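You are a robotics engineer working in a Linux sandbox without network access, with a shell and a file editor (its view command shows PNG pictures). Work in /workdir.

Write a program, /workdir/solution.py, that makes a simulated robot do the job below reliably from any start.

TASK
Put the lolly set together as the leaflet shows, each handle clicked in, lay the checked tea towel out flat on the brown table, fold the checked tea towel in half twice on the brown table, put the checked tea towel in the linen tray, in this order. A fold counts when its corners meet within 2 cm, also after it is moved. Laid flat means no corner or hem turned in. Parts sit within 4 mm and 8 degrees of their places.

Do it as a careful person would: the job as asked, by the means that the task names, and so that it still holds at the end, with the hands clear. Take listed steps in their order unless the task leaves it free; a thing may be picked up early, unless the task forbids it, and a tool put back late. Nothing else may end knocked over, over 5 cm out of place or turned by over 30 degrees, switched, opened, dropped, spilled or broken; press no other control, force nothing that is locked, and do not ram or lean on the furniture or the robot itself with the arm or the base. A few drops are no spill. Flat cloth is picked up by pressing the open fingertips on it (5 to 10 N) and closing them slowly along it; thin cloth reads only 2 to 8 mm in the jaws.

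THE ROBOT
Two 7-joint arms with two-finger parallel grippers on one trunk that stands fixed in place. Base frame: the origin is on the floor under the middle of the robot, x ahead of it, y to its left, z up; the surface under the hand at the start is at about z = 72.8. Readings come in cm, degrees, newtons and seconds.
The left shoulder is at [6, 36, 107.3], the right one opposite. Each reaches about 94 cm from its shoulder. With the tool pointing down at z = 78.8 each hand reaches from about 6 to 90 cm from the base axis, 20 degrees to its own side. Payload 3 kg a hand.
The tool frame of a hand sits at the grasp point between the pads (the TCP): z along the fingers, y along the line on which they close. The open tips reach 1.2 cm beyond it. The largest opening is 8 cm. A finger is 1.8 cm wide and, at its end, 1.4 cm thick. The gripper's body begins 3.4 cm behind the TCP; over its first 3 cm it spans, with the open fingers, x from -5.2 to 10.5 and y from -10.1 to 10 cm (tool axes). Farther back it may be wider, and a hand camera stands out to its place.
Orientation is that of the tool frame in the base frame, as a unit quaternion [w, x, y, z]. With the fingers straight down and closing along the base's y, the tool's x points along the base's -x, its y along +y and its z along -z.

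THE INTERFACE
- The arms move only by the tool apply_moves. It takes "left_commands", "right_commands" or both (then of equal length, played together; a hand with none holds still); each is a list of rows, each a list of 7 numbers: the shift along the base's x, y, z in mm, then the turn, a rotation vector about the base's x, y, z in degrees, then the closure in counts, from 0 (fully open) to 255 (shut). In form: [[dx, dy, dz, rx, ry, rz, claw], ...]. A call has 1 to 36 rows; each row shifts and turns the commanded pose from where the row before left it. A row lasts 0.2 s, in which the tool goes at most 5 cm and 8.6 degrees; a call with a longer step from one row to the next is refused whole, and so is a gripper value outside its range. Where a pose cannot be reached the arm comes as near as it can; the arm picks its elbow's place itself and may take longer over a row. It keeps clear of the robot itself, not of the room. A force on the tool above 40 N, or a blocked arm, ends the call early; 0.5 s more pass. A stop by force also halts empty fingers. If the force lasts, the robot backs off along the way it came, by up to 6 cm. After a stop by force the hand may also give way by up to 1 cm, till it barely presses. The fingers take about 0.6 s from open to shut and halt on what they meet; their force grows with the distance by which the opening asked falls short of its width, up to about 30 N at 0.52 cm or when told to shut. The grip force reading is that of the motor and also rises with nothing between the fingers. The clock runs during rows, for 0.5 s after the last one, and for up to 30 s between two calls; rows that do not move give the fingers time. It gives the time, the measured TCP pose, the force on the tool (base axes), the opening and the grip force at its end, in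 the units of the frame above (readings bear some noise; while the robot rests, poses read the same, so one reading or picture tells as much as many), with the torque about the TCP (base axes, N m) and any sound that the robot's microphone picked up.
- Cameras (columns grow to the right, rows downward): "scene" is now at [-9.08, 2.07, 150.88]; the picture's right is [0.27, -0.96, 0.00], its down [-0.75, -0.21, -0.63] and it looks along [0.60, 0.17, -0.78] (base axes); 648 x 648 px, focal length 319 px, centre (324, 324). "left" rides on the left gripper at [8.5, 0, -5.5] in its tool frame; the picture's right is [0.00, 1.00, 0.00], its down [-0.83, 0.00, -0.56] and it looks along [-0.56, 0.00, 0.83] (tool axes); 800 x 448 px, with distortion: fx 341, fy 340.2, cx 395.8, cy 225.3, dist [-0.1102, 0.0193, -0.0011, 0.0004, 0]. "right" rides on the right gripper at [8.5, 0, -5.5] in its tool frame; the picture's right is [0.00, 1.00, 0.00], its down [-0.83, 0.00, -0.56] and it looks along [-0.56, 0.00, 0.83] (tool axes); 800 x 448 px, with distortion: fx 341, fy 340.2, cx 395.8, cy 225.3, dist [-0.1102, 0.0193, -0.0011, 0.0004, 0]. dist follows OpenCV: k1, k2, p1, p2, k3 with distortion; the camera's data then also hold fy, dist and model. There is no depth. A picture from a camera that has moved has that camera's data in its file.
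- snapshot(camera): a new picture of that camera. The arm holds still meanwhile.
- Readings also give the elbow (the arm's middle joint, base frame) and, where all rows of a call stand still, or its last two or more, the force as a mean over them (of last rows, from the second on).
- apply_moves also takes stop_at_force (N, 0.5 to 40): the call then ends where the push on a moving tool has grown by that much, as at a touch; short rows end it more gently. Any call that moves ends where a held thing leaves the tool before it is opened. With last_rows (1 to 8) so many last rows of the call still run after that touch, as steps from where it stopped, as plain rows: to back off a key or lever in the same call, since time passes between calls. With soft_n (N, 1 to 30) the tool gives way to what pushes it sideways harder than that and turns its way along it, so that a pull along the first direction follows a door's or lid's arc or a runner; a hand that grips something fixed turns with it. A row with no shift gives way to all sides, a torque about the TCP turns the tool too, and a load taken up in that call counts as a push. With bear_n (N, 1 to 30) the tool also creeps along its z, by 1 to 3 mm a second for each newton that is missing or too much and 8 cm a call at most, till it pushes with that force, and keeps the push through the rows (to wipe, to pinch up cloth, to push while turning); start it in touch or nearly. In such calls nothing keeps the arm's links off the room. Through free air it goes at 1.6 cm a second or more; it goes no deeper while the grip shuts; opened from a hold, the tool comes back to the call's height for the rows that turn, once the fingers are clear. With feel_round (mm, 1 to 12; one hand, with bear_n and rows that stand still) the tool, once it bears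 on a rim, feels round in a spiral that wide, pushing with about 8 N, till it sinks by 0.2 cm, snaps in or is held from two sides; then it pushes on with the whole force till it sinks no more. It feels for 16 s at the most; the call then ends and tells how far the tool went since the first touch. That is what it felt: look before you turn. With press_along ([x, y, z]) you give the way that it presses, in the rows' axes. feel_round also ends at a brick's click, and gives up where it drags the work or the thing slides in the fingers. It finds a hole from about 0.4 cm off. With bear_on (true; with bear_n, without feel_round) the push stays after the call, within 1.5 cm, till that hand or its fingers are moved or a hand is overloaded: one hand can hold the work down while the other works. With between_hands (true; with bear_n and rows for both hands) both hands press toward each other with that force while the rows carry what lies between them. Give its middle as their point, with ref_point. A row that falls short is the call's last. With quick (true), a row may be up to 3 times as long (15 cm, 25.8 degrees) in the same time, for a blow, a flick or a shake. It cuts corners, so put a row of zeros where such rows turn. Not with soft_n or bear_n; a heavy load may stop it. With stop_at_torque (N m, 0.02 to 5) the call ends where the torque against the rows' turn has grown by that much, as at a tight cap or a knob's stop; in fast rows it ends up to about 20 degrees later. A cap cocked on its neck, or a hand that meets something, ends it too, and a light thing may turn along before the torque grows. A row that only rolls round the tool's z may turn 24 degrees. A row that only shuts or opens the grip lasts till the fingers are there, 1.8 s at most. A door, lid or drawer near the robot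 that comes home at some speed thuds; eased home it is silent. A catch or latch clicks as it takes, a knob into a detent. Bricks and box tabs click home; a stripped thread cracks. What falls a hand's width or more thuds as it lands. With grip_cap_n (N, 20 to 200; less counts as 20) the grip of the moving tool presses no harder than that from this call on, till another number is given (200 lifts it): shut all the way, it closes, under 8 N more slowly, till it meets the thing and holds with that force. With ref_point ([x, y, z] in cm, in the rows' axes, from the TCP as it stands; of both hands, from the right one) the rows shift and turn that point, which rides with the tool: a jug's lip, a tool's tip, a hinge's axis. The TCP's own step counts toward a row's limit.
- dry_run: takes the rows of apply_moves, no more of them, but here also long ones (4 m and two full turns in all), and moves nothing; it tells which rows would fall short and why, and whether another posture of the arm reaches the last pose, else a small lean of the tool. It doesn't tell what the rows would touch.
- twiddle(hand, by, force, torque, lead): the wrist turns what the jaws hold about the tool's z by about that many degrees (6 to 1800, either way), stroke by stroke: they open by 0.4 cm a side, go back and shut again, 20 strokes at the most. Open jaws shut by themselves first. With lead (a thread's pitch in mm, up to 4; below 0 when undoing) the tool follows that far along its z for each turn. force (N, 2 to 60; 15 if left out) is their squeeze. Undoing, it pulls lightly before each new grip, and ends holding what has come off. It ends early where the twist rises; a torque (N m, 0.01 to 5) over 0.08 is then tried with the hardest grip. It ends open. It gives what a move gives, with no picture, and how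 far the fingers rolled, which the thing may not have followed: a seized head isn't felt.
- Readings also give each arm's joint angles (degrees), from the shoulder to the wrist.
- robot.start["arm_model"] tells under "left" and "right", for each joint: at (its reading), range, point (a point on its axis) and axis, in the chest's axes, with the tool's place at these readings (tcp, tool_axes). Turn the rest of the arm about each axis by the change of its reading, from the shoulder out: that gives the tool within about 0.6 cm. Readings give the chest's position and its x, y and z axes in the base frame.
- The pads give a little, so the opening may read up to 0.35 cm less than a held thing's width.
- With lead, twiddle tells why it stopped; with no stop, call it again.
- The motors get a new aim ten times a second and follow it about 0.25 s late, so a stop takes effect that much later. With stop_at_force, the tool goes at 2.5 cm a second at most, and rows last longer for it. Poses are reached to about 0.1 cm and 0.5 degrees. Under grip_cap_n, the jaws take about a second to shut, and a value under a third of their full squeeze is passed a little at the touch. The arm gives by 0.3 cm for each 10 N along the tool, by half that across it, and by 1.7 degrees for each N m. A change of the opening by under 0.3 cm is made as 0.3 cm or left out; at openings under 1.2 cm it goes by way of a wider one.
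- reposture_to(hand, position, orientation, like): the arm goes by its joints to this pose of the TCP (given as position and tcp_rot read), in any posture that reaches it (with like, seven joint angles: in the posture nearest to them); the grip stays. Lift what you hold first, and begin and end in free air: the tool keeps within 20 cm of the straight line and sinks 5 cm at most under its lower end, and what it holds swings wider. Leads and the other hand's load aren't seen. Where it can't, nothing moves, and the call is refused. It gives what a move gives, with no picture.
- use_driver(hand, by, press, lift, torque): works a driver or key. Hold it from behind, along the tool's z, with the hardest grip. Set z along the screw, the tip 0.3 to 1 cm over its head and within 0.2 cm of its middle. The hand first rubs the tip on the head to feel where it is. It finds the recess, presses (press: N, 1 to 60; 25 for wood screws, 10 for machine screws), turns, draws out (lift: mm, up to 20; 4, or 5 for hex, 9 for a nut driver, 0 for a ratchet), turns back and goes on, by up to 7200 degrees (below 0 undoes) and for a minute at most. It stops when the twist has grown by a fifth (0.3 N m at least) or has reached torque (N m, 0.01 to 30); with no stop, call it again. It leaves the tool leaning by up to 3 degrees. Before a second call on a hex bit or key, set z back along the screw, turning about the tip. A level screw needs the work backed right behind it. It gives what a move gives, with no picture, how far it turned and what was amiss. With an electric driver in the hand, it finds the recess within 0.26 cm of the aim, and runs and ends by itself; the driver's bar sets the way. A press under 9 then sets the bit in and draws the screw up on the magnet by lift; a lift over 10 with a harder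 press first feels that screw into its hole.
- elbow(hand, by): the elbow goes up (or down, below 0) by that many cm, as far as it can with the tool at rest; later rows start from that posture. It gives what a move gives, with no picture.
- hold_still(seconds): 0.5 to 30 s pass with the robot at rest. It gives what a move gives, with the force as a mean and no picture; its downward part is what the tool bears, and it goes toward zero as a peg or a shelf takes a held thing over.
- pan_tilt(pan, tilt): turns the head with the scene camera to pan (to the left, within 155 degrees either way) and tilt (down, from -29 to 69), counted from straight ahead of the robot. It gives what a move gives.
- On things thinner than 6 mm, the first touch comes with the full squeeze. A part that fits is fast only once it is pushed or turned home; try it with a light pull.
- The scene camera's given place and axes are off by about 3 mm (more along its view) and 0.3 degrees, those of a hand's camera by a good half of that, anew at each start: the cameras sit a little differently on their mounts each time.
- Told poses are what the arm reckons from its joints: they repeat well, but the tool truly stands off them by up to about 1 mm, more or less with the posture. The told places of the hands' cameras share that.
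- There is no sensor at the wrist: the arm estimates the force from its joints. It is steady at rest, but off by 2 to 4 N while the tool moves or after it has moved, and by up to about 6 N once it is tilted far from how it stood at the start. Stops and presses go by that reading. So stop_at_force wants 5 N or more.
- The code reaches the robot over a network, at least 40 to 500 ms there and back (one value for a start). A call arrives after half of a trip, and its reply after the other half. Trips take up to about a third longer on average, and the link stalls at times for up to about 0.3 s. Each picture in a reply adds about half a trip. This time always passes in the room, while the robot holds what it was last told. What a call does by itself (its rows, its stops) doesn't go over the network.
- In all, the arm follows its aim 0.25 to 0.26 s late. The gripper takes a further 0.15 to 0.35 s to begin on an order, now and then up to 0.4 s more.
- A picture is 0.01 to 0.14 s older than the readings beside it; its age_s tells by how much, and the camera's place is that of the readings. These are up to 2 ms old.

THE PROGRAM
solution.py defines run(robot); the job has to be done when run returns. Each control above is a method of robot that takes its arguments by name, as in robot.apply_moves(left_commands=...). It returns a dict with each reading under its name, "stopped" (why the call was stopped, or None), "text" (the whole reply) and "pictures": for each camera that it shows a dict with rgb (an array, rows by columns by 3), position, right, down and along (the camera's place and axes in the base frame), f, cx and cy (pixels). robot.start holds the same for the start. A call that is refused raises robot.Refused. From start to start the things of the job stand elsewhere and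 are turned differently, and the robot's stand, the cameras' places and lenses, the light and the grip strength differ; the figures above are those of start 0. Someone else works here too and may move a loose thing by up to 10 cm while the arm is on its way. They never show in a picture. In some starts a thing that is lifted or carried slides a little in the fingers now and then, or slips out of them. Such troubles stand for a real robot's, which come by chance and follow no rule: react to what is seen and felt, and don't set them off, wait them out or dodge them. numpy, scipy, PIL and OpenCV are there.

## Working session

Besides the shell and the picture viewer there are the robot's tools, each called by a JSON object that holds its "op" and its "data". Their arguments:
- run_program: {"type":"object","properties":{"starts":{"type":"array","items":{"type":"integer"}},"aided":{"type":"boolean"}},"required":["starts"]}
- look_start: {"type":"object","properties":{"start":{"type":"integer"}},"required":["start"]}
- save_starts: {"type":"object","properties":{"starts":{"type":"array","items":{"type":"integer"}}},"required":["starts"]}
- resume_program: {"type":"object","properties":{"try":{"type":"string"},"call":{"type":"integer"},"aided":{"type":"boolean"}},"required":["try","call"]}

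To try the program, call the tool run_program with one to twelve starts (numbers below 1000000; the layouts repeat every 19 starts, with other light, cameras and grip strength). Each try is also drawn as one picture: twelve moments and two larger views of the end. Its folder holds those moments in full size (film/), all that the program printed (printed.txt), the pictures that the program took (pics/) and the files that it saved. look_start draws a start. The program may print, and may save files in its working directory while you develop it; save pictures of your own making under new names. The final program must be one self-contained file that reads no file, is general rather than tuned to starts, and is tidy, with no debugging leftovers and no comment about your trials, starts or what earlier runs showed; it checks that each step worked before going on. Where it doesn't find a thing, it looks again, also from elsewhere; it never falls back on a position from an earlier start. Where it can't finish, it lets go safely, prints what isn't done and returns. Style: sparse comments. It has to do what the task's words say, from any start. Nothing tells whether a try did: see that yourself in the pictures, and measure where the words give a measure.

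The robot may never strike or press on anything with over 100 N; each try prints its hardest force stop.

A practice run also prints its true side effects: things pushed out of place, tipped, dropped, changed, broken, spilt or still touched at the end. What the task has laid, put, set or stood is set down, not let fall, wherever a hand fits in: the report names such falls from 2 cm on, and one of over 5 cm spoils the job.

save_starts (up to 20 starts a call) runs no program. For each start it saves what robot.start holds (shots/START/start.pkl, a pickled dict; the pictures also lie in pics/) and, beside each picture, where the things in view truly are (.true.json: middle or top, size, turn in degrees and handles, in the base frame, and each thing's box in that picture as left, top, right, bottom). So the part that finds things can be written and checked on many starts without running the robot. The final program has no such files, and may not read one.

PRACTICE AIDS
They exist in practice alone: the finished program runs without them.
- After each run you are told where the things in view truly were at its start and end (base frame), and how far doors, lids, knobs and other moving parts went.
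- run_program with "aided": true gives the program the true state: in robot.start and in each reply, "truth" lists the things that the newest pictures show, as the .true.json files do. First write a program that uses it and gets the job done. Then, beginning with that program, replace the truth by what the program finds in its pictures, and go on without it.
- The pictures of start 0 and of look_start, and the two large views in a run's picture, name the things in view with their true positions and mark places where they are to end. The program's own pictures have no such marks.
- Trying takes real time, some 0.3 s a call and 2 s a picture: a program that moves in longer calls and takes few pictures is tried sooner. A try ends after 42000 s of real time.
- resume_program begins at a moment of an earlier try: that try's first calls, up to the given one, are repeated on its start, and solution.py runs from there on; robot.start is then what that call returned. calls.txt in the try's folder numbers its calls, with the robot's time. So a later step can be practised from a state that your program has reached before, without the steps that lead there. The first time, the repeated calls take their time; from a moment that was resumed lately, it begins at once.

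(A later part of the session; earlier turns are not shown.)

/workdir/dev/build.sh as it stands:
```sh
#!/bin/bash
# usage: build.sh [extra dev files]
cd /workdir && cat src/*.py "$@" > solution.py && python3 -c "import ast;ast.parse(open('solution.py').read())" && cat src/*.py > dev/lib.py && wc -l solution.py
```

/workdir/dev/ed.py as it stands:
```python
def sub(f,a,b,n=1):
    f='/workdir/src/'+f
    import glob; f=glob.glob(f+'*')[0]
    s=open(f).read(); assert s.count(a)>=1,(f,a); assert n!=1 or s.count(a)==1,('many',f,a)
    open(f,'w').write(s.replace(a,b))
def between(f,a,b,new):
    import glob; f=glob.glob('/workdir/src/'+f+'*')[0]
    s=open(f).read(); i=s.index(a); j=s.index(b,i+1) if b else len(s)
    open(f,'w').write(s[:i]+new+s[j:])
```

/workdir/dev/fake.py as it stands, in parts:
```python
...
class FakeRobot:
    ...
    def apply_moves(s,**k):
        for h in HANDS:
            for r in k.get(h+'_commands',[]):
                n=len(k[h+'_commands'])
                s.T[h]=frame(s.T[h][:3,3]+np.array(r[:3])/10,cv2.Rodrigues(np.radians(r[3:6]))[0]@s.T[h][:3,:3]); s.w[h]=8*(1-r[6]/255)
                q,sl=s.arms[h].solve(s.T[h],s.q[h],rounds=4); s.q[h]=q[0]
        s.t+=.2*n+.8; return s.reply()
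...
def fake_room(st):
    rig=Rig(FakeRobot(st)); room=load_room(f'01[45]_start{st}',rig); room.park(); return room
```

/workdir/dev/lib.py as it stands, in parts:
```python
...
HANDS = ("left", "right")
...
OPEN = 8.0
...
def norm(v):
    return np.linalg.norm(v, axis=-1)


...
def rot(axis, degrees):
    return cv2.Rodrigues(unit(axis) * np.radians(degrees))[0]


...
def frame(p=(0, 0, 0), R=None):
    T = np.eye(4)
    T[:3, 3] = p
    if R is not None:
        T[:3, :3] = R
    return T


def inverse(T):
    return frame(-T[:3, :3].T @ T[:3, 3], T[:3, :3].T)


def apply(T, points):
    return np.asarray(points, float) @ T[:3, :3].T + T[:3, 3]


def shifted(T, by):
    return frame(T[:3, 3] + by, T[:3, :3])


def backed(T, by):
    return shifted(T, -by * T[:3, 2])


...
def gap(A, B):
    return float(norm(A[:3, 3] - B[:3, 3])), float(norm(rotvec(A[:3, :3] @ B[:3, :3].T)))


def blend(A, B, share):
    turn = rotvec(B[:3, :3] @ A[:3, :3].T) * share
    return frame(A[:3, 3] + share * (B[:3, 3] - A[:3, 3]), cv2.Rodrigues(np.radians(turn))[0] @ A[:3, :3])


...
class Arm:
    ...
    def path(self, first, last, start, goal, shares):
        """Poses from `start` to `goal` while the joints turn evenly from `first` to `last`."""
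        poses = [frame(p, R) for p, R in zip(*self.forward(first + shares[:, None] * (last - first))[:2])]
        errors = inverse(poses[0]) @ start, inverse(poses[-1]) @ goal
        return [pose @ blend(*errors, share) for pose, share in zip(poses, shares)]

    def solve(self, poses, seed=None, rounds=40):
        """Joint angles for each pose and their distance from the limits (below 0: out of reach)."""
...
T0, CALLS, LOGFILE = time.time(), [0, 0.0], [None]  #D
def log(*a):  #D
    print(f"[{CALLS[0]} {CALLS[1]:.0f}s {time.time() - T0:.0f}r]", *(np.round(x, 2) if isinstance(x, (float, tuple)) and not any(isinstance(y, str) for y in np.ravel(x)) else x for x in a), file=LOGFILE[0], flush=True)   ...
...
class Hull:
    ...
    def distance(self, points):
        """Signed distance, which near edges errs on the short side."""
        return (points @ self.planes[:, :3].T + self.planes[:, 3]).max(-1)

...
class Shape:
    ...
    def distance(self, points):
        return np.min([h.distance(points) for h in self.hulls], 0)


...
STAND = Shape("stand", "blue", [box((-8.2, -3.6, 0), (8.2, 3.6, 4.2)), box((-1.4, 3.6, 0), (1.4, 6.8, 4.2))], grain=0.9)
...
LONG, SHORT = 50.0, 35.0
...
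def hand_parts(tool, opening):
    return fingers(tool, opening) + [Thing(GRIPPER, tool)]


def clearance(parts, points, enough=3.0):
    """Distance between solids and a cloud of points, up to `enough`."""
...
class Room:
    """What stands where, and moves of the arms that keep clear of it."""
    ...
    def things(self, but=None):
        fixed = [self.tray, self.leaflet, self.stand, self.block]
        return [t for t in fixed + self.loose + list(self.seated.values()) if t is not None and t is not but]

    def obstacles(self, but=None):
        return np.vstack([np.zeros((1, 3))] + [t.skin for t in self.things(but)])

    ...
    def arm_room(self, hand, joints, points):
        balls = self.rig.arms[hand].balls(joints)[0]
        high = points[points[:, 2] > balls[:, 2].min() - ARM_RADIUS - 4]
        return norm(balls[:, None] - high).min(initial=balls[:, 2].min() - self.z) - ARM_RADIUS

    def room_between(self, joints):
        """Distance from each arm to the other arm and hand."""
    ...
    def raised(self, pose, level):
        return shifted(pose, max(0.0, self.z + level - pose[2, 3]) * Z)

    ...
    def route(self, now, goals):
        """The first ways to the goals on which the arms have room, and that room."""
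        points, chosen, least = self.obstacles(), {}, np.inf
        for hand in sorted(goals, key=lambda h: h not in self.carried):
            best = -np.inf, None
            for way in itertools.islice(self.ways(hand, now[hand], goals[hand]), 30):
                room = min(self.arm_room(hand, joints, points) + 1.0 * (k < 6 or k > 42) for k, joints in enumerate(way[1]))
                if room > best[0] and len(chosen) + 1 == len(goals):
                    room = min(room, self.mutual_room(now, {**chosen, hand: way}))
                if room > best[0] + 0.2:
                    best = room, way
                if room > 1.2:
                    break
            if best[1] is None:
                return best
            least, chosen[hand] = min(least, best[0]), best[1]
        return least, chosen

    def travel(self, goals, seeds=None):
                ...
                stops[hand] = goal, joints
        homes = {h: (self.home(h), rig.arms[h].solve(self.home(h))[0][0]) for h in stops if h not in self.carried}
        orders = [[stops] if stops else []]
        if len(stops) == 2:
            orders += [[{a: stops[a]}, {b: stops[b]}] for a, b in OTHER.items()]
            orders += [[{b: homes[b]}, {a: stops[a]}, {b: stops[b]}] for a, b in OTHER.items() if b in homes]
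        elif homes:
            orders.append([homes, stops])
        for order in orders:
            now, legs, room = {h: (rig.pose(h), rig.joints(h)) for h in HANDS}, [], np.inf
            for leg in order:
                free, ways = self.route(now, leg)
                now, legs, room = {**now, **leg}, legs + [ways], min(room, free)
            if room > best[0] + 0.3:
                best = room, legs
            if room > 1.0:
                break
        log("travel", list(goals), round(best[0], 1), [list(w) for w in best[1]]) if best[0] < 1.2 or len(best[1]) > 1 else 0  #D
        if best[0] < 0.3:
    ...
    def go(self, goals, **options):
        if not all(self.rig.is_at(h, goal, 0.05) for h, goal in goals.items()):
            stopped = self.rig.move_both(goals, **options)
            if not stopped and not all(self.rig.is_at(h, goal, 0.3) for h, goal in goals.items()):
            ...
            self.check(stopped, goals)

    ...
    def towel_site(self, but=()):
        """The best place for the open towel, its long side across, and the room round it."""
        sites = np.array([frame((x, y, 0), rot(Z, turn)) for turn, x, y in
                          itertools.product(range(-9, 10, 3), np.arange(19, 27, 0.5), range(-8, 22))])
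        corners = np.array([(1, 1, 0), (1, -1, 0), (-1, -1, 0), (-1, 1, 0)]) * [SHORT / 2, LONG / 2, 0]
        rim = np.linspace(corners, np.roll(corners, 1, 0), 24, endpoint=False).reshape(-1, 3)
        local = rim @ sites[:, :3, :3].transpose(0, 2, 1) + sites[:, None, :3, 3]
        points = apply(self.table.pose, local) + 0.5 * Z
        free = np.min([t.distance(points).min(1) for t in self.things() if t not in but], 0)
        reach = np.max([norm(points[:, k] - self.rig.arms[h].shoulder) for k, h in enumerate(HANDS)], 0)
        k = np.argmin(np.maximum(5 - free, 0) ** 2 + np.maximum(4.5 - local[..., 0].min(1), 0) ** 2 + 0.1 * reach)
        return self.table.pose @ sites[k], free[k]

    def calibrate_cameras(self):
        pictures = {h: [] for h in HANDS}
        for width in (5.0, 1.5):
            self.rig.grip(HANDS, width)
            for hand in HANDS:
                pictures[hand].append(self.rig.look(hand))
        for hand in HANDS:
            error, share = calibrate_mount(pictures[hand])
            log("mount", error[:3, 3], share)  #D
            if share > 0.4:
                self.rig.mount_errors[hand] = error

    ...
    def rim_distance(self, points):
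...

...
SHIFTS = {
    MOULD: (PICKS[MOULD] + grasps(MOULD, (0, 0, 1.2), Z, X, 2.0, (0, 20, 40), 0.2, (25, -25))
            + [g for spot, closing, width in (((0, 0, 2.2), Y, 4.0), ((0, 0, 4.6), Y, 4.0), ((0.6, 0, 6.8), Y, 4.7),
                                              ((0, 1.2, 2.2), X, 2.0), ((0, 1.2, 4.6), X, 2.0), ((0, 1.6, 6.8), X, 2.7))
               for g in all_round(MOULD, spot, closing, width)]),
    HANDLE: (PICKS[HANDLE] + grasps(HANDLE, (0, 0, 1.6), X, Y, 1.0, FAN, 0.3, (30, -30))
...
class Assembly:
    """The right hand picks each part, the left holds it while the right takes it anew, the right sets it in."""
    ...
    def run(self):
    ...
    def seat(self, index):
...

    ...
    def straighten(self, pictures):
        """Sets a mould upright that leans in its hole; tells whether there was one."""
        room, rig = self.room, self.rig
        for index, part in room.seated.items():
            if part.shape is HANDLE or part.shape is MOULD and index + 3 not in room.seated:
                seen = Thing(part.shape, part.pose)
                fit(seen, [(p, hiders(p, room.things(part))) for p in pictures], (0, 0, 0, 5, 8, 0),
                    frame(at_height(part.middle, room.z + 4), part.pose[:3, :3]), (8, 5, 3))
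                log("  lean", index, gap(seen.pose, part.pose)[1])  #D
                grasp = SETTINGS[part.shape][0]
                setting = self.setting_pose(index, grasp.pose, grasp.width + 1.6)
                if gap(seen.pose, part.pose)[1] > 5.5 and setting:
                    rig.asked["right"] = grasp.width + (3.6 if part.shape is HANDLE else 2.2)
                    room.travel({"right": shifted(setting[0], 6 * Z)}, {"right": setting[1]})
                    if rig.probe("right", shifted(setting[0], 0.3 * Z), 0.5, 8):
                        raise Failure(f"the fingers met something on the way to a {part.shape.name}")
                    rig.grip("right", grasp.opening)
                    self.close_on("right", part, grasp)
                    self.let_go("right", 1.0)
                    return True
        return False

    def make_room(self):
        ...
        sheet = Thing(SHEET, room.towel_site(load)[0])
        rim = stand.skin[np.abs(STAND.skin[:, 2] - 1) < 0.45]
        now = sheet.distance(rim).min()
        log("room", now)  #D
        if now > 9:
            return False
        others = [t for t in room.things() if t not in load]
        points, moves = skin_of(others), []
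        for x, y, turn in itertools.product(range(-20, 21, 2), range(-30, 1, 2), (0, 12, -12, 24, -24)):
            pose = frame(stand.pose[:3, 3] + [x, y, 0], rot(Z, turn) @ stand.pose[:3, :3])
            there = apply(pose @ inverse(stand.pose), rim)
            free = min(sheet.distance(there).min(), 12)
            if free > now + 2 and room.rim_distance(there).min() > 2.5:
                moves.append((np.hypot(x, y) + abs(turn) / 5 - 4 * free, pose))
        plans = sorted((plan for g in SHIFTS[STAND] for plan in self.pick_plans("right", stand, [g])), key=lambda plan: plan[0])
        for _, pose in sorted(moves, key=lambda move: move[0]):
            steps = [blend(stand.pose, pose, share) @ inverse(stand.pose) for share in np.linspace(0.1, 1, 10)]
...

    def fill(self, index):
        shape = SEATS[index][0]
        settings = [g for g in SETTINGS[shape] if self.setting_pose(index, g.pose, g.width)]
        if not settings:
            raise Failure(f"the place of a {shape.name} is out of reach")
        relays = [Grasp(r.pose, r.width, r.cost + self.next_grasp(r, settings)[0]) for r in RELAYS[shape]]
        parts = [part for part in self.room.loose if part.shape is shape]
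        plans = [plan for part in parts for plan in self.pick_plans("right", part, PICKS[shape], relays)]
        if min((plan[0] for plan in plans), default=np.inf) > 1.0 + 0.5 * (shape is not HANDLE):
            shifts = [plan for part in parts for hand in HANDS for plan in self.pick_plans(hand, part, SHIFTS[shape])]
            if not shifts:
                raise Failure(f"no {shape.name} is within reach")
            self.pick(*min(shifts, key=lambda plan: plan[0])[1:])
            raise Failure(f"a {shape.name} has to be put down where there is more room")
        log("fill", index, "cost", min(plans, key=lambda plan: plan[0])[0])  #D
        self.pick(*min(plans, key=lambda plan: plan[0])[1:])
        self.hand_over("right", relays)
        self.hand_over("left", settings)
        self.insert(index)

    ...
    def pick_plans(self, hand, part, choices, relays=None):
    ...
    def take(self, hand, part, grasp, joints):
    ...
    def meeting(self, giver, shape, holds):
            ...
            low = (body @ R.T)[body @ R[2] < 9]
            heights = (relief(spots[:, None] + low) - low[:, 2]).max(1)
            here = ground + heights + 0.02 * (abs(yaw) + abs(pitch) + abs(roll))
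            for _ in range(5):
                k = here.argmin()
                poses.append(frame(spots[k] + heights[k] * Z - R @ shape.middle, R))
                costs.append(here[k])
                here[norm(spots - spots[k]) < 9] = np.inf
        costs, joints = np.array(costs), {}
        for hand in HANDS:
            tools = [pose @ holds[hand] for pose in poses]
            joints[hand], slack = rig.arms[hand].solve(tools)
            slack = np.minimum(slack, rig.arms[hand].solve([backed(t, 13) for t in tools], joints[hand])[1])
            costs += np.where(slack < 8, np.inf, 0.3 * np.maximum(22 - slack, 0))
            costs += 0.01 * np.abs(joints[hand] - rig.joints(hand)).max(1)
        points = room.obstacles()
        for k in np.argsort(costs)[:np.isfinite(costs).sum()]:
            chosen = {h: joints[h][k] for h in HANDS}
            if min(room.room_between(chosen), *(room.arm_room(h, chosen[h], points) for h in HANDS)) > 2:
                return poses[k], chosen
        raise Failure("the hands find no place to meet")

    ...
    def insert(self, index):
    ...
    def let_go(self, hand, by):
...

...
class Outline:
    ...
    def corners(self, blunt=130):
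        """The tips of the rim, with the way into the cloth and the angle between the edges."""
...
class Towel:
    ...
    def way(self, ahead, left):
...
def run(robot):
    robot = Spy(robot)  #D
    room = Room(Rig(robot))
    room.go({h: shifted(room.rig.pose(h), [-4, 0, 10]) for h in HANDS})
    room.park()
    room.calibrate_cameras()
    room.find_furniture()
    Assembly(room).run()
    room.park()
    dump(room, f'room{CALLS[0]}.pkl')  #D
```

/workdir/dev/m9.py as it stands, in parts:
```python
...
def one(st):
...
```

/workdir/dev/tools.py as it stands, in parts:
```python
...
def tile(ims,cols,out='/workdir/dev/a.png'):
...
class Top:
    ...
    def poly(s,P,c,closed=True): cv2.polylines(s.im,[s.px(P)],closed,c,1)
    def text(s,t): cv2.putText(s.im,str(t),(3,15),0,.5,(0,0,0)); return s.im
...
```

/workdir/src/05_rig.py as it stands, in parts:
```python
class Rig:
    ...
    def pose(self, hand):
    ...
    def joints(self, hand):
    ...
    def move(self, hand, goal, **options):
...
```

```bash
cd /workdir/dev; sed -i 's/rounds=4)/rounds=8)/' fake.py; ./build.sh; OMP_NUM_THREADS=1 timeout 570 python3 m9.py 4 2 3 5 6 7 8 9 11
```

```text
2023 solution.py
2 7 476s rep 0 cpu 57 costs 0.45 0.54 0.65 0.0 0.26 0.0 0.81 [5: a handle has to be put down where there is more room]
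   meet 6/33 5/34 6/26 5/29 6/34 5/34 7/35 7/34 9/31 7/34 7/27 7/30 5/34 5/33
   high 8 8 10 10 7 10 12 7 10 8 7 15 9 9 15 6 7 8 15 8 9 13  room 2.0  slide stand [ 56.73 -34.19  75.23] [ 55.16 -44.51  73.13] [10.  0.]
4 7 480s rep 0 cpu 67 costs 0.65 0.65 0.85 0.0 0.0 0.0 0.84 [5: a handle has to be put down where there is more room]
   meet 6/34 5/32 7/23 5/33 8/24 5/33 9/20 8/35 9/20 8/35 9/20 8/32 8/20 9/32
   high 10 8 10 9 10 10 10 11 10 9 12 15 9 12 15 8 9 10 15 8 14 16  room -0.99
3 7 454s rep 0 cpu 50 costs 0.45 0.45 0.45 0.0 0.28 0.42 0.82
   meet 6/30 5/32 6/32 5/34 6/32 5/33 7/34 7/31 7/35 7/29 6/29 9/30 7/31 5/28
   high 10 8 10 9 8 14 11 7 14 7 9 15 7 8 15 9 9 15 8 9 13  room 3.44  slide stand [ 63.05 -27.62  74.38] [ 65.46 -35.74  72.28] [8.94 0.  ]
5 7 498s rep 0 cpu 64 costs 0.45 0.64 0.68 0.0 0.46 0.52 0.84 [4: a handle has to be put down where there is more room] [5: a handle has to be put down where there is more room]
   meet 6/29 5/30 6/29 5/28 7/20 5/30 9/23 7/28 6/25 9/29 9/23 7/28 7/20 6/28
   high 8 7 10 9 7 10 10 9 10 12 9 15 5 7 9 15 7 14 9 15 7 12 13  room -0.99
6 7 459s rep 0 cpu 50 costs 0.45 0.45 0.45 0.0 0.0 0.0 0.84 [5: a handle has to be put down where there is more room]
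   meet 6/23 5/23 6/26 5/29 6/26 5/29 6/23 7/22 7/32 7/33 6/23 7/29 5/31 4/30
   high 10 9 10 8 10 10 11 10 10 8 9 15 7 7 15 6 8 9 15 6 8 13  room 9.18
7 7 500s rep 0 cpu 64 costs 0.45 0.48 0.65 0.0 0.01 0.0 0.84 [5: a handle has to be put down where there is more room]
   meet 6/20 5/21 6/20 6/20 6/19 5/21 9/32 8/31 8/23 7/29 8/23 7/29 9/20 7/19
   high 8 7 10 9 8 14 9 8 14 9 9 15 8 10 15 8 8 10 15 9 10 13  room 15.36
8 7 469s rep 0 cpu 54 costs 0.51 0.65 0.65 0.0 0.0 0.04 0.84
   meet 6/31 5/31 7/31 5/31 7/31 5/33 7/31 7/33 7/31 7/33 9/35 7/33 6/29 7/30
   high 9 7 10 11 8 10 9 7 10 12 9 15 14 9 15 10 9 15 10 8 13  room -0.99  slide stand [ 55.08 -26.89  74.3 ] [ 56.62 -49.33  72.2 ] [22.  0.]
9 7 481s rep 0 cpu 59 costs 0.65 0.76 1.01 0.0 0.45 0.0 0.84 [5: a handle has to be put down where there is more room]
   meet 6/25 5/34 6/25 5/26 6/32 5/26 8/35 7/33 8/23 7/26 7/23 7/26 8/32 7/34
   high 7 10 10 11 8 10 9 7 10 9 8 15 8 8 15 8 8 7 15 8 13 13  room 14.36
11 6 412s rep 0 cpu 66 costs 0.45 0.45 0.45 0.0 0.0 0.0 0.84 [6: there is no clear way for the arms] RECOVER there is no clear way for the arms ROOM there is no clear way for the arms
   meet 6/19 5/19 6/17 6/21 6/17 6/21 7/25 7/30 7/34 8/32 7/35 8/32 6/24 7/33
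   high 6 7 10 6 10 10 9 10 14 12 8 15 7 9 15 15 10 15 6 12  room 2.94
```

```bash
cd /workdir/dev; tail -22 /tmp/f11.txt; cat tools.py hm.py
```

```text
[0 348s 237r]     high right 10.4 14.8
[0 354s 237r]   stand 1.0 [0. 0. 0.] 0.0
[0 355s 237r]   stand 1.0 [0. 0. 0.] 0.0
[0 360s 237r]   in [0.  0.  0.4] [0. 0. 0.] False
[0 361s 237r]   home [0. 0. 0.] [0. 0. 0.] 
[0 364s 268r] fill 6 cost 0.84
[0 364s 268r]   pick right [40.62 -0.61 76.59] [-0.21  0.04  3.89] [ 0.71 -0.12  0.69] 4.25
[0 368s 268r]   pick look 1.0 [0. 0. 0.]
[0 372s 268r]   pick look 1.0 [0. 0. 0.]
[0 375s 268r]   closed right 4.25 4.25 [0. 0. 0.]
[0 377s 270r]   meet right 0.56 [60.    0.    5.52] rim 24 [ 0.29 -0.05  1.02] [-0.95  0.17  0.26]
[0 377s 270r]     high right 5.5 5.7
[0 389s 270r]   closed left 1.1 1.1 [0. 0. 0.]
[0 393s 271r]   meet left 0.0 [66.    8.    7.04] rim 33 [ 0.   -0.07  5.29] [ 0.    0.24 -0.97]
[0 393s 271r]     high left 9.2 11.7
[0 400s 272r]   drift right 25 [ 65.59 -31.67 -61.5   -7.61 129.06  36.24 -66.78] 91
[0 406s 272r]   closed right 4.25 4.25 [0. 0. 0.]
[0 410s 273r] travel ['right', 'left'] -inf []
[0 412s 276r] travel ['right', 'left'] -inf []
[0 412s 276r] room 2.94
[0 412s 276r]   pick right [ 60.79 -23.25  75.99] [7.71 0.   3.52] [-0.69  0.   -0.72] 7.2
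[0 412s 278r] travel ['right', 'left'] -inf []
from lib import *
import json,glob,pickle,time,sys,os
np.set_printoptions(precision=2,suppress=True,linewidth=220)
def load(f):
    d=json.load(open(f[:-4]+'.json')); d['rgb']=cv2.imread(f)[...,::-1]
    cam=os.path.basename(f)[:-4].split('_')[1]
    p=Picture(d,cam)
    if cam!='scene':
        p.tool=p.told@inverse(aim([8.53,0,-5.56],[-.561,0,.828],[0,1,0]))
    return p
class View:
    def __init__(s,pic,box=None,k=1):
        s.pic=pic; s.k=k; x,y,w,h=box or (0,0,pic.width,pic.height); s.o=np.array([x,y])
        M=np.array([[k,0,(-x+.5)*k-.5],[0,k,(-y+.5)*k-.5]],float)
        s.im=cv2.warpAffine(pic.rgb[...,::-1].copy(),M,(int(w*k),int(h*k)),flags=cv2.INTER_CUBIC)
    def px(s,uv): return (np.asarray(uv)-s.o+.5)*s.k-.5
    def line(s,a,b,c=(0,255,0)):
        P=np.linspace(a,b,8)
        if (s.pic.depth(P)<1).any(): return
        cv2.polylines(s.im,[(s.px(s.pic.project(P))*16).astype('i4')],False,c,1,cv2.LINE_AA,4)
    def dots(s,uv,c=(0,255,0),r=1):
        for p in s.px(np.reshape(uv,(-1,2))): cv2.circle(s.im,tuple(int(v) for v in np.round(p)),r,c,-1)
    def box(s,T,lo,hi,c=(0,255,0)):
        C=np.array(list(itertools.product(*zip(lo,hi))),float)
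        for i in range(8):
            for j in (1,2,4):
                if not i&j: s.line(apply(T,C[i]),apply(T,C[i|j]),c)
def around(pic,P,w,h,k):
    u,v=pic.project(P); return View(pic,(int(u-w/2),int(v-h/2),w,h),k)
def tile(ims,cols,out='/workdir/dev/a.png'):
    h=max(i.shape[0] for i in ims); w=max(i.shape[1] for i in ims)
    rows=-(-len(ims)//cols); M=np.zeros((rows*h,cols*w,3),'u1')
    for k,i in enumerate(ims): M[k//cols*h:k//cols*h+i.shape[0],k%cols*w:k%cols*w+i.shape[1]]=i if i.ndim==3 else i[...,None]
    cv2.imwrite(out,M)
def shot(s,cam):
    d=pickle.load(open(f'/workdir/shots/{s}/start.pkl','rb'))
    if cam=='scene': return Picture(d['pictures'][cam],cam)
    p=Picture(d['pictures'][cam],cam); p.tool=read_pose(d,cam); p.opening=d[cam+'_gripper_width']; return p
def show_fit(v,thing,others=(),reach=3):
    p=v.pic
    l,px,n,c=match_outline(thing,p,reach,others)
    v.dots(px,(0,0,255)); v.dots(p.project(apply(thing.pose,thing.outline(p,2)[0])),(0,255,0),0)
    return v
def pic(d):
    p=Picture.__new__(Picture); p.__dict__.update(d); return p
def survey(run):
    d=pickle.load(open(f'/workdir/runs/{run}/survey.pkl','rb'))
    d['scene']=pic(d['scene']); d['views']=[pic(x) for x in d['views']]; d['cal']={h:[pic(x) for x in v] for h,v in d['cal'].items()}; return d
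def outl(v,things,c=(0,255,0)):
    for t in things:
        if t is not None: v.dots(v.pic.project(apply(t.pose,t.outline(v.pic,1.5)[0])),c,0)
    return v
SH={s.name:s for s in (MOULD,HANDLE,FUNNEL,STAND,BLOCK,TRAY,LEAFLET,TABLE)}
def rundir(r): return sorted(glob.glob(f'/workdir/runs/{r}'))[-1]
def load_room(r,rig=None,which=-1):
    f=sorted(glob.glob(rundir(r)+'/room*.pkl'),key=lambda f:int(f.split('room')[-1][:-4]))[which]
    d=pickle.load(open(f,'rb')); room=Room(rig); t=lambda x:None if x is None else Thing(SH[x[0]],x[1])
    for k in ("table","tray","leaflet","stand","block"): setattr(room,k,t(d[k]))
    room.loose=[t(x) for x in d['loose']]; room.seated={k:t(x) for k,x in d['seated'].items()}; room.heap=d['heap']; room.d=d
    return room
def run_pic(r,f,room,opening=1.5):
    if isinstance(f,int): f=glob.glob(rundir(r)+f'/pics/{f:03d}_*.png')[0]
    p=load(f); p.file=os.path.basename(f)
    if p.camera!='scene':
        p.tool=p.told@inverse(room.d['mounts'][p.camera]); p.pose=p.told@room.d['errors'][p.camera]; p.opening=opening
    return p
def survey_pics(r,room):
    fs=sorted(glob.glob(rundir(r)+'/pics/*.png')); k=max(i for i,f in enumerate(fs) if 'scene' in f)
    return run_pic(r,fs[k],room),[run_pic(r,f,room) for f in fs[k+1:]]
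class Top:
    def __init__(s,room,k=2.0,loose=False):
        s.k=k; s.im=np.full((int(115*k),int(170*k),3),255,'u1')
        for t,c in [(room.table,(190,210,230)),(room.tray,(60,170,220)),(room.leaflet,(150,150,150)),(room.stand,(220,120,30)),(room.block,(40,110,170))]+[(t,(0,0,255)) for t in room.loose if loose]:
            if t: cv2.fillConvexPoly(s.im,cv2.convexHull(s.px(apply(t.pose,t.shape.corners))),c)
        for y in (36,-36): cv2.circle(s.im,tuple(map(int,s.px([[6,y]])[0])),int(80*k),(0,160,0),1)
    def px(s,P): P=np.asarray(P,float); return np.round(np.stack([(90-P[:,1])*s.k,(125-P[:,0])*s.k],1)).astype('i4')
    def poly(s,P,c,closed=True): cv2.polylines(s.im,[s.px(P)],closed,c,1)
    def text(s,t): cv2.putText(s.im,str(t),(3,15),0,.5,(0,0,0)); return s.im
def notes(r,kind=None):
    f=open(rundir(r)+'/notes.pkl','rb'); out=[]
    try:
        while 1: out.append(pickle.load(f))
    except EOFError: pass
    fs=sorted(glob.glob(rundir(r)+'/pics/*.png'),key=lambda f:int(os.path.basename(f).split('_')[0]))
    fs=[f for f in fs if not os.path.basename(f).startswith('000')]
    for n in out: n['files']=fs[n['pic']-n.get('n',1):n['pic']]; n['run']=r
    return [n for n in out if kind in (None,n['kind'])]
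def watch_views(n,room):
    things=[Thing(SH[a],b) for a,b in n['things']]; views=[]
    for f in n['files']:
        p=run_pic(n['run'],f,room); p.opening=n['openings'][p.camera]; o=OTHER[p.camera]
        views.append((p,hiders(p,things)+hand_parts(n['poses'][o],n['openings'][o])))
    return views
# hm.py cols run:first[:last] ...: montage of hand / scene pictures
from tools import *
ims=[]
for a in sys.argv[2:]:
    r,i,j=(a+':').split(':')[:3]
    for f in sorted(glob.glob(rundir(r)+'/pics/*.png'),key=lambda f:int(os.path.basename(f).split('_')[0]))[int(i):int(j) if j else None]:
        p=load(f); ims.append(cv2.resize(View(p,(100,0,600,448)).im,(300,224),interpolation=cv2.INTER_AREA) if p.camera!='scene' else around(p,[62,12,80],333,249,.9).im); cv2.putText(ims[-1],os.path.basename(f)[:-4],(4,14),0,.45,(0,255,255))
tile(ims,int(sys.argv[1]))
```

```bash
cd /workdir/dev; cat > /tmp/e.py <<'EOF'
from ed import *
sub('18','''            now, legs, room = {h: (rig.pose(h), rig.joints(h)) for h in HANDS}, [], np.inf
            for leg in order:''','''            now, legs, room = {h: (rig.pose(h), posture(h)) for h in HANDS}, [], np.inf
            for leg in order:''')
sub('18','''        for order in orders:
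''','''        for posture, order in itertools.product((rig.joints, lambda h: rig.arms[h].solve(rig.pose(h))[0][0]), orders):
''')
EOF
python3 /tmp/e.py 2>&1 || PYTHONPATH=. python3 /tmp/e.py; ./build.sh; OMP_NUM_THREADS=1 timeout 570 python3 m9.py 11 12 13 14 15 16 17 18
```

```text
Traceback (most recent call last):
  File "/tmp/e.py", line 1, in <module>
    from ed import *
ModuleNotFoundError: No module named 'ed'
2023 solution.py
11 7 449s rep 0 cpu 65 costs 0.45 0.45 0.45 0.0 0.0 0.0 0.84
   meet 6/19 5/19 6/17 6/21 6/17 6/21 7/25 7/30 7/34 8/32 7/35 8/32 6/24 7/33
   high 6 7 10 6 10 10 9 10 14 12 8 15 7 9 15 15 10 15 6 12 13  room 2.94  slide stand [ 60.79 -23.25  75.99] [ 59.27 -33.77  73.89] [10.  0.]
12 7 513s rep 0 cpu 66 costs 0.45 0.55 0.65 0.0 0.6 0.0 0.84 [5: a handle has to be put down where there is more room]
   meet 6/20 5/21 6/20 5/21 7/22 5/19 9/27 9/23 9/27 9/33 9/27 9/33 6/17 10/20
   high 8 9 10 13 9 14 11 9 14 9 9 15 9 9 15 7 9 9 15 8 11 12  room 4.59  slide stand [ 54.69 -48.95  75.2 ] [ 53.09 -56.9   73.1 ] [8. 0.]
14 7 526s rep 0 cpu 54 costs 0.51 0.65 0.66 0.0 0.0 0.0 0.84 [4: a handle has to be put down where there is more room] [5: a handle has to be put down where there is more room]
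   meet 6/18 5/20 6/17 5/20 6/15 6/13 10/24 7/17 10/24 7/17 10/24 7/17 7/13 7/20
   high 10 10 10 10 10 10 14 9 10 10 10 15 8 10 10 15 7 10 10 15 17 9 13  room -0.99  slide stand [ 58.64 -27.55  74.83] [ 48.43 -57.14  72.73] [29.73  0.  ]
13 7 428s rep 0 cpu 60 costs 0.45 0.45 0.45 0.0 0.0 0.69 0.78
   meet 6/20 5/21 6/20 5/22 6/20 7/21 7/34 7/31 9/28 7/31 6/31 7/31 6/28 9/27
   high 8 8 10 9 8 10 8 9 14 7 10 15 9 12 15 12 11 15 6 12 13  room 9.33
16 4 293s rep 0 cpu 33 costs 0.45 0.65 0.83 0.0 0.0 [4: there is no clear way for the arms] RECOVER there is no clear way for the arms ROOM there is no clear way for the arms
   meet 6/22 5/18 7/27 5/33 8/22 5/26 8/34 7/34 9/28 7/30
   high 10 7 10 11 10 10 11 9 10 10 9 15 9  room -0.99
15 7 513s rep 0 cpu 63 costs 0.45 0.68 0.73 0.0 0.0 0.0 0.84 [5: a handle has to be put down where there is more room]
   meet 6/21 5/19 7/20 5/19 7/21 5/19 9/33 7/13 8/35 7/13 8/35 7/13 8/21 6/18
   high 9 7 10 14 10 14 11 8 14 9 9 15 8 8 15 8 10 8 15 9 11 15  room -0.8  slide stand [ 54.5  -35.07  74.79] [ 53.04 -50.41  72.69] [16.  0.]
17 7 478s rep 0 cpu 64 costs 0.45 0.45 0.45 0.0 0.0 0.86 0.84 [4: a handle has to be put down where there is more room]
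   meet 6/20 5/21 6/31 5/32 6/20 5/27 7/34 7/34 8/25 7/32 7/29 6/32 6/28 8/33
   high 10 7 10 11 7 14 10 7 14 7 9 15 6 9 8 15 11 7 15 6 11 13  room 2.28  slide stand [ 63.9  -16.61  74.96] [ 62.31 -26.8   72.86] [10.  0.]
18 7 530s rep 0 cpu 49 costs 0.45 0.45 0.76 0.01 0.0 0.0 0.82 [4: a handle has to be put down where there is more room] [5: a handle has to be put down where there is more room]
   meet 8/34 6/34 8/25 7/27 7/15 5/35 9/32 8/35 9/32 8/35 9/32 8/35 8/19 7/21
   high 8 9 10 10 9 10 11 10 10 10 9 15 9 10 9 15 8 12 9 15 17 11 11  room -0.99  slide stand [ 55.29 -29.25  75.27] [ 42.97 -58.82  73.17] [30.46  0.  ]
```

```bash
cd /workdir/dev; tail -12 /tmp/f16.txt; cat > m12.py <<'EOF'
import sys
src=open('m9.py').read().split('with Pool')[0]
exec(src)
ot=Room.travel
def tr(s,goals,seeds=None):
    try: return ot(s,goals,seeds)
    except Failure as e:
        for h,g in goals.items():
            q=s.rig.arms[h].solve(g,(seeds or {}).get(h))[0][0]
            print(h,'now',s.rig.joints(h),'canon',s.rig.arms[h].solve(s.rig.pose(h)),'goal',q, s.rig.pose(h)[:3],g[:3],sep='\n')
        print(s.rig.arms[h].low,s.rig.arms[h].high)
        sys.exit()
Room.travel=tr
print(one(int(sys.argv[1])))
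EOF
OMP_NUM_THREADS=1 timeout 570 python3 m12.py 16
```

```text
[0 266s 146r]   pick look 1.0 [0. 0. 0.]
[0 270s 146r]   pick look 1.0 [0. 0. 0.]
[0 273s 146r]   closed right 2.2 2.2 [0. 0. 0.]
[0 274s 147r]   meet right 0.0 [66.   -8.    9.15] rim 28 [ 0.   -0.27  2.07] [0.   0.91 0.42]
[0 274s 147r]     high right 6.6 9.3
[0 287s 147r]   closed left 0.3 0.3 [0. 0. 0.]
[0 291s 149r]   meet left 0.0 [70.   -8.    6.91] rim 30 [0.  0.  6.8] [ 0.  0. -1.]
[0 291s 151r] travel ['left', 'right'] 0.2 [['left', 'right']]
[0 293s 153r] travel ['left', 'right'] -3.2 [['left', 'right']]
[0 293s 154r] room -0.99
[0 293s 154r]   pick right [ 55.17 -24.18  74.12] [7.71 0.   3.52] [-0.69  0.   -0.72] 7.2
[0 293s 159r] travel ['right', 'left'] -3.2 [['left', 'right']]
left
now
[ 45.62  46.38 -13.81 102.   -19.59  -0.94  93.85]
canon
(array([[ 46.23,  46.45, -14.15, 102.2 , -16.96,  -1.09,  91.68]]), array([27.32]))
goal
[21.39 59.17  6.21 78.84 78.32 46.71 53.02]
[[-0.73 -0.44  0.53 66.74]
 [-0.61  0.76 -0.21 -6.62]
 [-0.31 -0.48 -0.82 82.71]]
[[-0.   -1.    0.   70.  ]
 [-0.54  0.   -0.84 -6.02]
 [ 0.84 -0.   -0.54 78.  ]]
right
now
[-2.27 57.83  2.74 68.11 47.64 93.84 89.69]
canon
(array([[-2.71, 57.84,  3.43, 68.16, 47.13, 93.6 , 89.86]]), array([29.14]))
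goal
[  -2.17   38.46    3.4   100.44   65.95   64.39 -133.2 ]
[[  0.44   0.79  -0.44  70.87]
 [  0.64   0.07   0.76 -20.37]
 [  0.63  -0.62  -0.48  86.03]]
[[  0.    -1.     0.    69.99]
 [ -0.54   0.     0.84 -21.13]
 [ -0.84  -0.    -0.54  87.27]]
[-164.  -99. -164.    6. -164.  -33. -209.] [164.  99. 164. 174. 164. 179. 119.]
```

```bash
cd /workdir/dev; cat > m12.py <<'EOF'
import sys
src=open('m9.py').read().split('with Pool')[0]
exec(src)
ot=Room.travel
def tr(s,goals,seeds=None):
    try: return ot(s,goals,seeds)
    except Failure as e:
        orr=Room.route
        def rt(s,now,leg):
            r=orr(s,now,leg); print(list(leg),r[0])
            for h,w in (r[1] or {}).items():
                print('   ',h,np.array([s.arm_room(h,q,s.obstacles()) for q in w[1]])[::3])
            if r[1]: print('   between',np.array([s.room_between({h:r[1][h][1][k] if h in r[1] else now[h][1] for h in HANDS}) for k in range(0,49,3)]))
            return r
        Room.route=rt
        try: ot(s,goals,seeds)
        finally: sys.exit()
Room.travel=tr
print(one(int(sys.argv[1])))
EOF
OMP_NUM_THREADS=1 timeout 570 python3 m12.py 16 | head -30
```

```text
['left', 'right'] 0.24670363335628664
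    left [15.69 15.69 15.74 15.9  16.16 16.46 16.74 16.39 15.91 15.79 15.27 14.43 13.28 11.93 11.04  9.67  8.67]
    right [-0.75  1.13  2.06  2.48  3.21  3.48  3.66  3.38  3.71  3.78  4.54  5.35  6.12  6.95  7.84  8.46  8.46]
   between [ 8.48  9.37  8.54  8.11  7.41  6.86  7.1   5.58  8.54  8.71 10.16 10.59 11.47 12.73 14.36 15.9  15.88]
['left'] 3.0
    left [15.69 15.69 15.74 15.9  16.16 16.46 16.74 16.39 15.91 15.79 15.27 14.43 13.28 11.93 11.04  9.67  8.67]
   between [ 8.48  8.48  7.89  6.87  5.66  5.91  6.46  6.24  6.34  6.62  7.37  8.61 10.31 11.29 11.73 12.63 13.19]
['right'] 0.24670363335628664
    right [-0.75  1.13  2.06  2.48  3.21  3.48  3.66  3.38  3.71  3.78  4.54  5.35  6.12  6.95  7.84  8.46  8.46]
   between [13.19 15.22 15.08 14.88 13.81 13.11 13.78 13.87 14.86 15.41 15.65 15.88 16.12 16.1  15.97 15.88 15.88]
['right'] 0.24670363335628664
    right [-0.75  1.13  2.06  2.48  3.21  3.48  3.66  3.38  3.71  3.78  4.54  5.35  6.12  6.95  7.84  8.46  8.46]
   between [ 8.48  9.37  8.96  8.66  9.29 10.28  9.23  7.75  7.91  7.8   7.98  7.64  7.28  6.93  7.68  7.45  7.45]
['left'] 3.0
    left [15.69 15.69 15.74 15.9  16.16 16.46 16.74 16.39 15.91 15.79 15.27 14.43 13.28 11.93 11.04  9.67  8.67]
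   between [ 7.45  7.45  7.22  7.01  7.01  7.28  7.87  8.72  7.69  9.57 10.01 10.83 12.03 13.53 15.02 15.9  15.88]
['right'] 0.24670363335628664
    right [-0.75  1.13  3.26  4.81  7.86 12.29 16.75 21.59 26.51 28.27 28.27 28.27 28.27 28.27 28.27 28.27 28.27]
   between [ 8.48  9.37 10.06 11.47 13.42 14.66 15.86 17.02 18.12 19.18 20.21 22.87 25.03 29.41 32.9  34.32 34.32]
['left'] 3.0
    left [15.69 15.69 15.74 15.9  16.16 16.46 16.74 16.39 15.91 15.79 15.27 14.43 13.28 11.93 11.04  9.67  8.67]
   between [34.32 34.32 34.01 33.71 33.29 33.94 34.56 35.5  36.11 36.57 37.39 38.52 39.64 38.04 42.04 44.25 44.64]
['right'] 3.0
    right [28.27 28.27 28.27 28.27 28.27 28.27 28.27 28.27 28.27 24.99 20.96 17.23 14.13 11.67  9.62  8.46  8.46]
   between [44.63 44.63 41.47 35.82 32.16 31.34 30.74 28.08 27.37 27.02 24.15 24.57 23.37 20.65 17.8  15.88 15.88]
['left', 'right'] 0.24670363335630796
    left [15.64 15.64 15.71 15.9  16.18 16.5  16.69 16.35 15.87 15.75 15.22 14.39 13.24 11.91 11.03  9.67  8.67]
    right [-0.75  1.13  2.06  2.49  3.22  3.49  3.68  3.4   3.73  3.8   4.55  5.36  6.13  6.96  7.84  8.46  8.46]
   between [ 8.48  9.37  8.52  8.09  7.4   6.88  7.16  5.66  8.46  8.8  10.14 10.59 11.48 12.73 14.36 15.9  15.88]
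['left'] 3.0
```

```bash
cd /workdir/dev; cat > /tmp/e.py <<'EOF'
from ed import *
sub('18','''                room = min(self.arm_room(hand, joints, points) + 1.0 * (k < 6 or k > 42) for k, joints in enumerate(way[1]))
''','''                rooms = np.array([self.arm_room(hand, joints, points) for joints in way[1]])
                room = min(rooms[:7].min() + max(1.0, 1.5 - rooms[0]), rooms[7:-6].min(), rooms[-6:].min() + 1.0)
''')
sub('22','''        costs, joints = np.array(costs), {}
''','''        costs, joints, withdrawn = np.array(costs), {}, {}
''')
sub('22','''            slack = np.minimum(slack, rig.arms[hand].solve([backed(t, 13) for t in tools], joints[hand])[1])
            costs +=''','''            withdrawn[hand], spare = rig.arms[hand].solve([backed(t, 13) for t in tools], joints[hand])
            slack = np.minimum(slack, spare)
            costs +=''')
sub('22','''*(room.arm_room(h, chosen[h], points) for h in HANDS)) > 2:''','''*(room.arm_room(h, q[h][k], points) for h in HANDS for q in (joints, withdrawn))) > 2:''')
sub('90','''    Assembly(room).run()
''','''    try:
        Assembly(room).run()
    except Failure as trouble:
        print("Not done:", trouble)
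''')
EOF
PYTHONPATH=. python3 /tmp/e.py; ./build.sh; OMP_NUM_THREADS=1 timeout 570 python3 m9.py 16 4; cat > m13.py <<'EOF'
from fake import *
ims=[]
for st in range(19):
    room=fake_room(st); room.loose=[]
    site,free=room.towel_site([room.stand])
    T=Top(room,1.5); T.poly(apply(site,np.array([(1,1,0),(1,-1,0),(-1,-1,0),(-1,1,0)])*[17.5,25,0]),(0,0,0))
    s2,f2=room.towel_site()
    T.poly(apply(s2,np.array([(1,1,0),(1,-1,0),(-1,-1,0),(-1,1,0)])*[17.5,25,0]),(0,0,255))
    ims.append(T.text(f'{st} {free:.1f} {f2:.1f}'))
tile(ims,5)
EOF
lib_log=1 OMP_NUM_THREADS=1 python3 - <<'EOF'
import sys; sys.path.insert(0,'/workdir/dev')
import lib; lib.LOGFILE[0]=open('/tmp/x.txt','w')
exec(open('/workdir/dev/m13.py').read())
EOF
```

```text
2028 solution.py
16 7 492s rep 0 cpu 61 costs 0.45 0.65 0.83 0.0 0.0 0.3 0.84 [5: a handle has to be put down where there is more room]
   meet 6/22 5/22 7/27 5/33 8/22 5/26 8/34 7/34 9/33 7/30 10/34 7/32 8/34 6/34
   high 10 10 10 11 10 10 11 9 10 10 9 15 9 10 15 7 10 11 15 9 12 13  room -0.99  slide stand [ 55.17 -24.18  74.12] [ 50.76 -42.34  72.02] [18.97  0.  ]
4 7 480s rep 0 cpu 67 costs 0.65 0.65 0.85 0.0 0.0 0.0 0.84 [5: a handle has to be put down where there is more room]
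   meet 6/34 5/32 7/23 5/33 8/24 5/33 9/20 8/35 9/20 8/35 9/20 8/32 8/20 9/32
   high 10 8 10 9 10 10 10 11 10 9 12 15 9 12 15 8 9 10 15 8 14 16  room -0.99
```

View /workdir/dev/a.png

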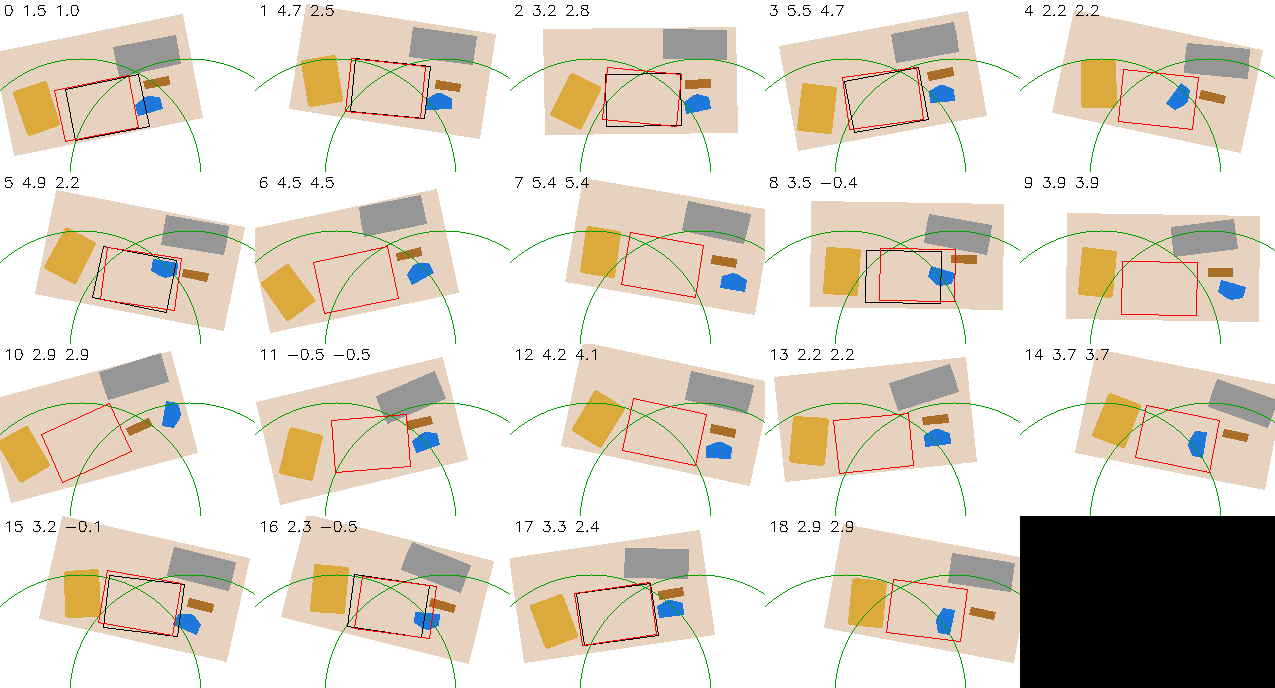

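```bash
cd /workdir/dev; cat > /tmp/e.py <<'EOF'
from ed import *
between('18','''        corners = np.array([(1, 1, 0), (1, -1, 0)''','''    def calibrate_cameras''','''        corners = np.array([apply(site, CORNERS) for site in sites])
        points = apply(inverse(self.table.pose), np.vstack([t.skin for t in self.things() if t not in but]))
        points = points[points[:, 2] < 2]
        free = np.array([(np.abs(apply(inverse(site), points)) - CORNERS[0])[:, :2].max(1).min() for site in sites])
        reach = np.max([norm(apply(self.table.pose, corners[:, k]) - self.rig.arms[h].shoulder) for k, h in enumerate(HANDS)], 0)
        k = np.argmin(np.maximum(5 - free, 0) ** 2 + np.maximum(4.5 - corners[..., 0].min(1), 0) ** 2 + 0.1 * reach)
        return self.table.pose @ sites[k], free[k]

''')
sub('12','''SHEET = ''','''CORNERS = np.array([(1, 1, 0), (1, -1, 0), (-1, -1, 0), (-1, 1, 0)]) * [SHORT / 2, LONG / 2, 0]
SHEET = ''')
between('22','''        for x, y, turn in itertools.product(range(-20, 21, 2)''','''    def fill''','''        for x, y, turn in itertools.product(range(-30, 21, 2), range(-40, 1, 2), (0, 12, -12, 24, -24)):
            pose = frame(stand.pose[:3, 3] + [x, y, 0], rot(Z, turn) @ stand.pose[:3, :3])
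            there = apply(pose @ inverse(stand.pose), rim)
            free = min(sheet.distance(there).min(), 12)
            if free > now + 2 and room.rim_distance(there).min() > 2.5:
                cost = np.hypot(x, y) + abs(turn) / 5 - 4 * free
                moves += [(cost, blend(stand.pose, pose, 0.5), pose), (cost + 3, shifted(pose, [-0.2 * x, -0.8 * y, 0]), pose)]
        plans = sorted((plan for g in SHIFTS[STAND] for plan in self.pick_plans("right", stand, [g])), key=lambda plan: plan[0])
        for _, bend, pose in sorted(moves, key=lambda move: move[0]):
            steps = [blend(a, b, share) @ inverse(stand.pose) for a, b in ((stand.pose, bend), (bend, pose))
                     for share in np.linspace(0.2, 1, 5)]
            if min(clearance(others, apply(step, rim)) for step in steps) < min(1.2, clearance(others, rim)):
                continue
            for plan in plans:
                tools = [step @ stand.pose @ plan[3].pose for step in steps]
                joints, slack = rig.arms["right"].solve(tools + [backed(tools[-1], 9)], plan[4])
                if slack.min() > 6 and all(min(clearance(hand_parts(t, OPEN), points), room.arm_room("right", q, points)) > 0.6
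                                           for t, q in zip(tools, joints)):
                    self.take(*plan[1:])
                    hold = room.carried.pop("right")[1]
                    log("slide stand", stand.middle, pose[:3, 3], gap(pose, stand.pose))  #D
                    rig.move("right", [shifted(p @ hold, 0.1 * Z) for p in (stand.pose, bend, pose)], speed=0.8, turn=2.0)
                    stand.pose = rig.pose("right") @ inverse(hold)
                    self.reseat()
                    self.let_go("right", 1.4)
                    room.go({"right": room.raised(rig.pose("right"), 20)})
                    return True
        return False

''')
sub('22','''        for index, part in room.seated.items():
            part.pose = self.seat(index)
''','''        self.reseat()

    def reseat(self):
        for index, part in self.room.seated.items():
            part.pose = self.seat(index)
''')
EOF
PYTHONPATH=. python3 /tmp/e.py; ./build.sh; OMP_NUM_THREADS=1 timeout 570 python3 m9.py 5 4
```

```text
2034 solution.py
5 7 524s rep 0 cpu 65 costs 0.45 0.64 0.68 0.0 0.46 0.52 0.84 [4: a handle has to be put down where there is more room] [5: a handle has to be put down where there is more room]
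   meet 6/29 5/30 6/29 5/28 7/20 5/30 9/23 8/30 6/16 9/21 9/23 8/30 6/20 9/19
   high 8 7 10 9 7 10 10 9 10 12 10 15 5 7 11 15 7 14 10 15 7 12 13  room -0.99  slide stand [ 60.51 -19.28  74.71] [ 40.09 -43.52  72.61] [32.56  0.  ]
4 7 509s rep 0 cpu 69 costs 0.65 0.65 0.85 0.0 0.0 0.0 0.84 [5: a handle has to be put down where there is more room]
   meet 6/34 5/32 7/23 5/33 8/24 5/33 9/20 8/35 9/20 8/35 9/20 8/32 8/20 9/32
   high 10 8 10 9 10 10 10 11 10 9 12 15 9 12 15 8 9 10 15 8 14 16  room -0.99  slide stand [ 59.69 -16.2   74.32] [ 42.7  -44.96  72.22] [34.99 12.  ]
```

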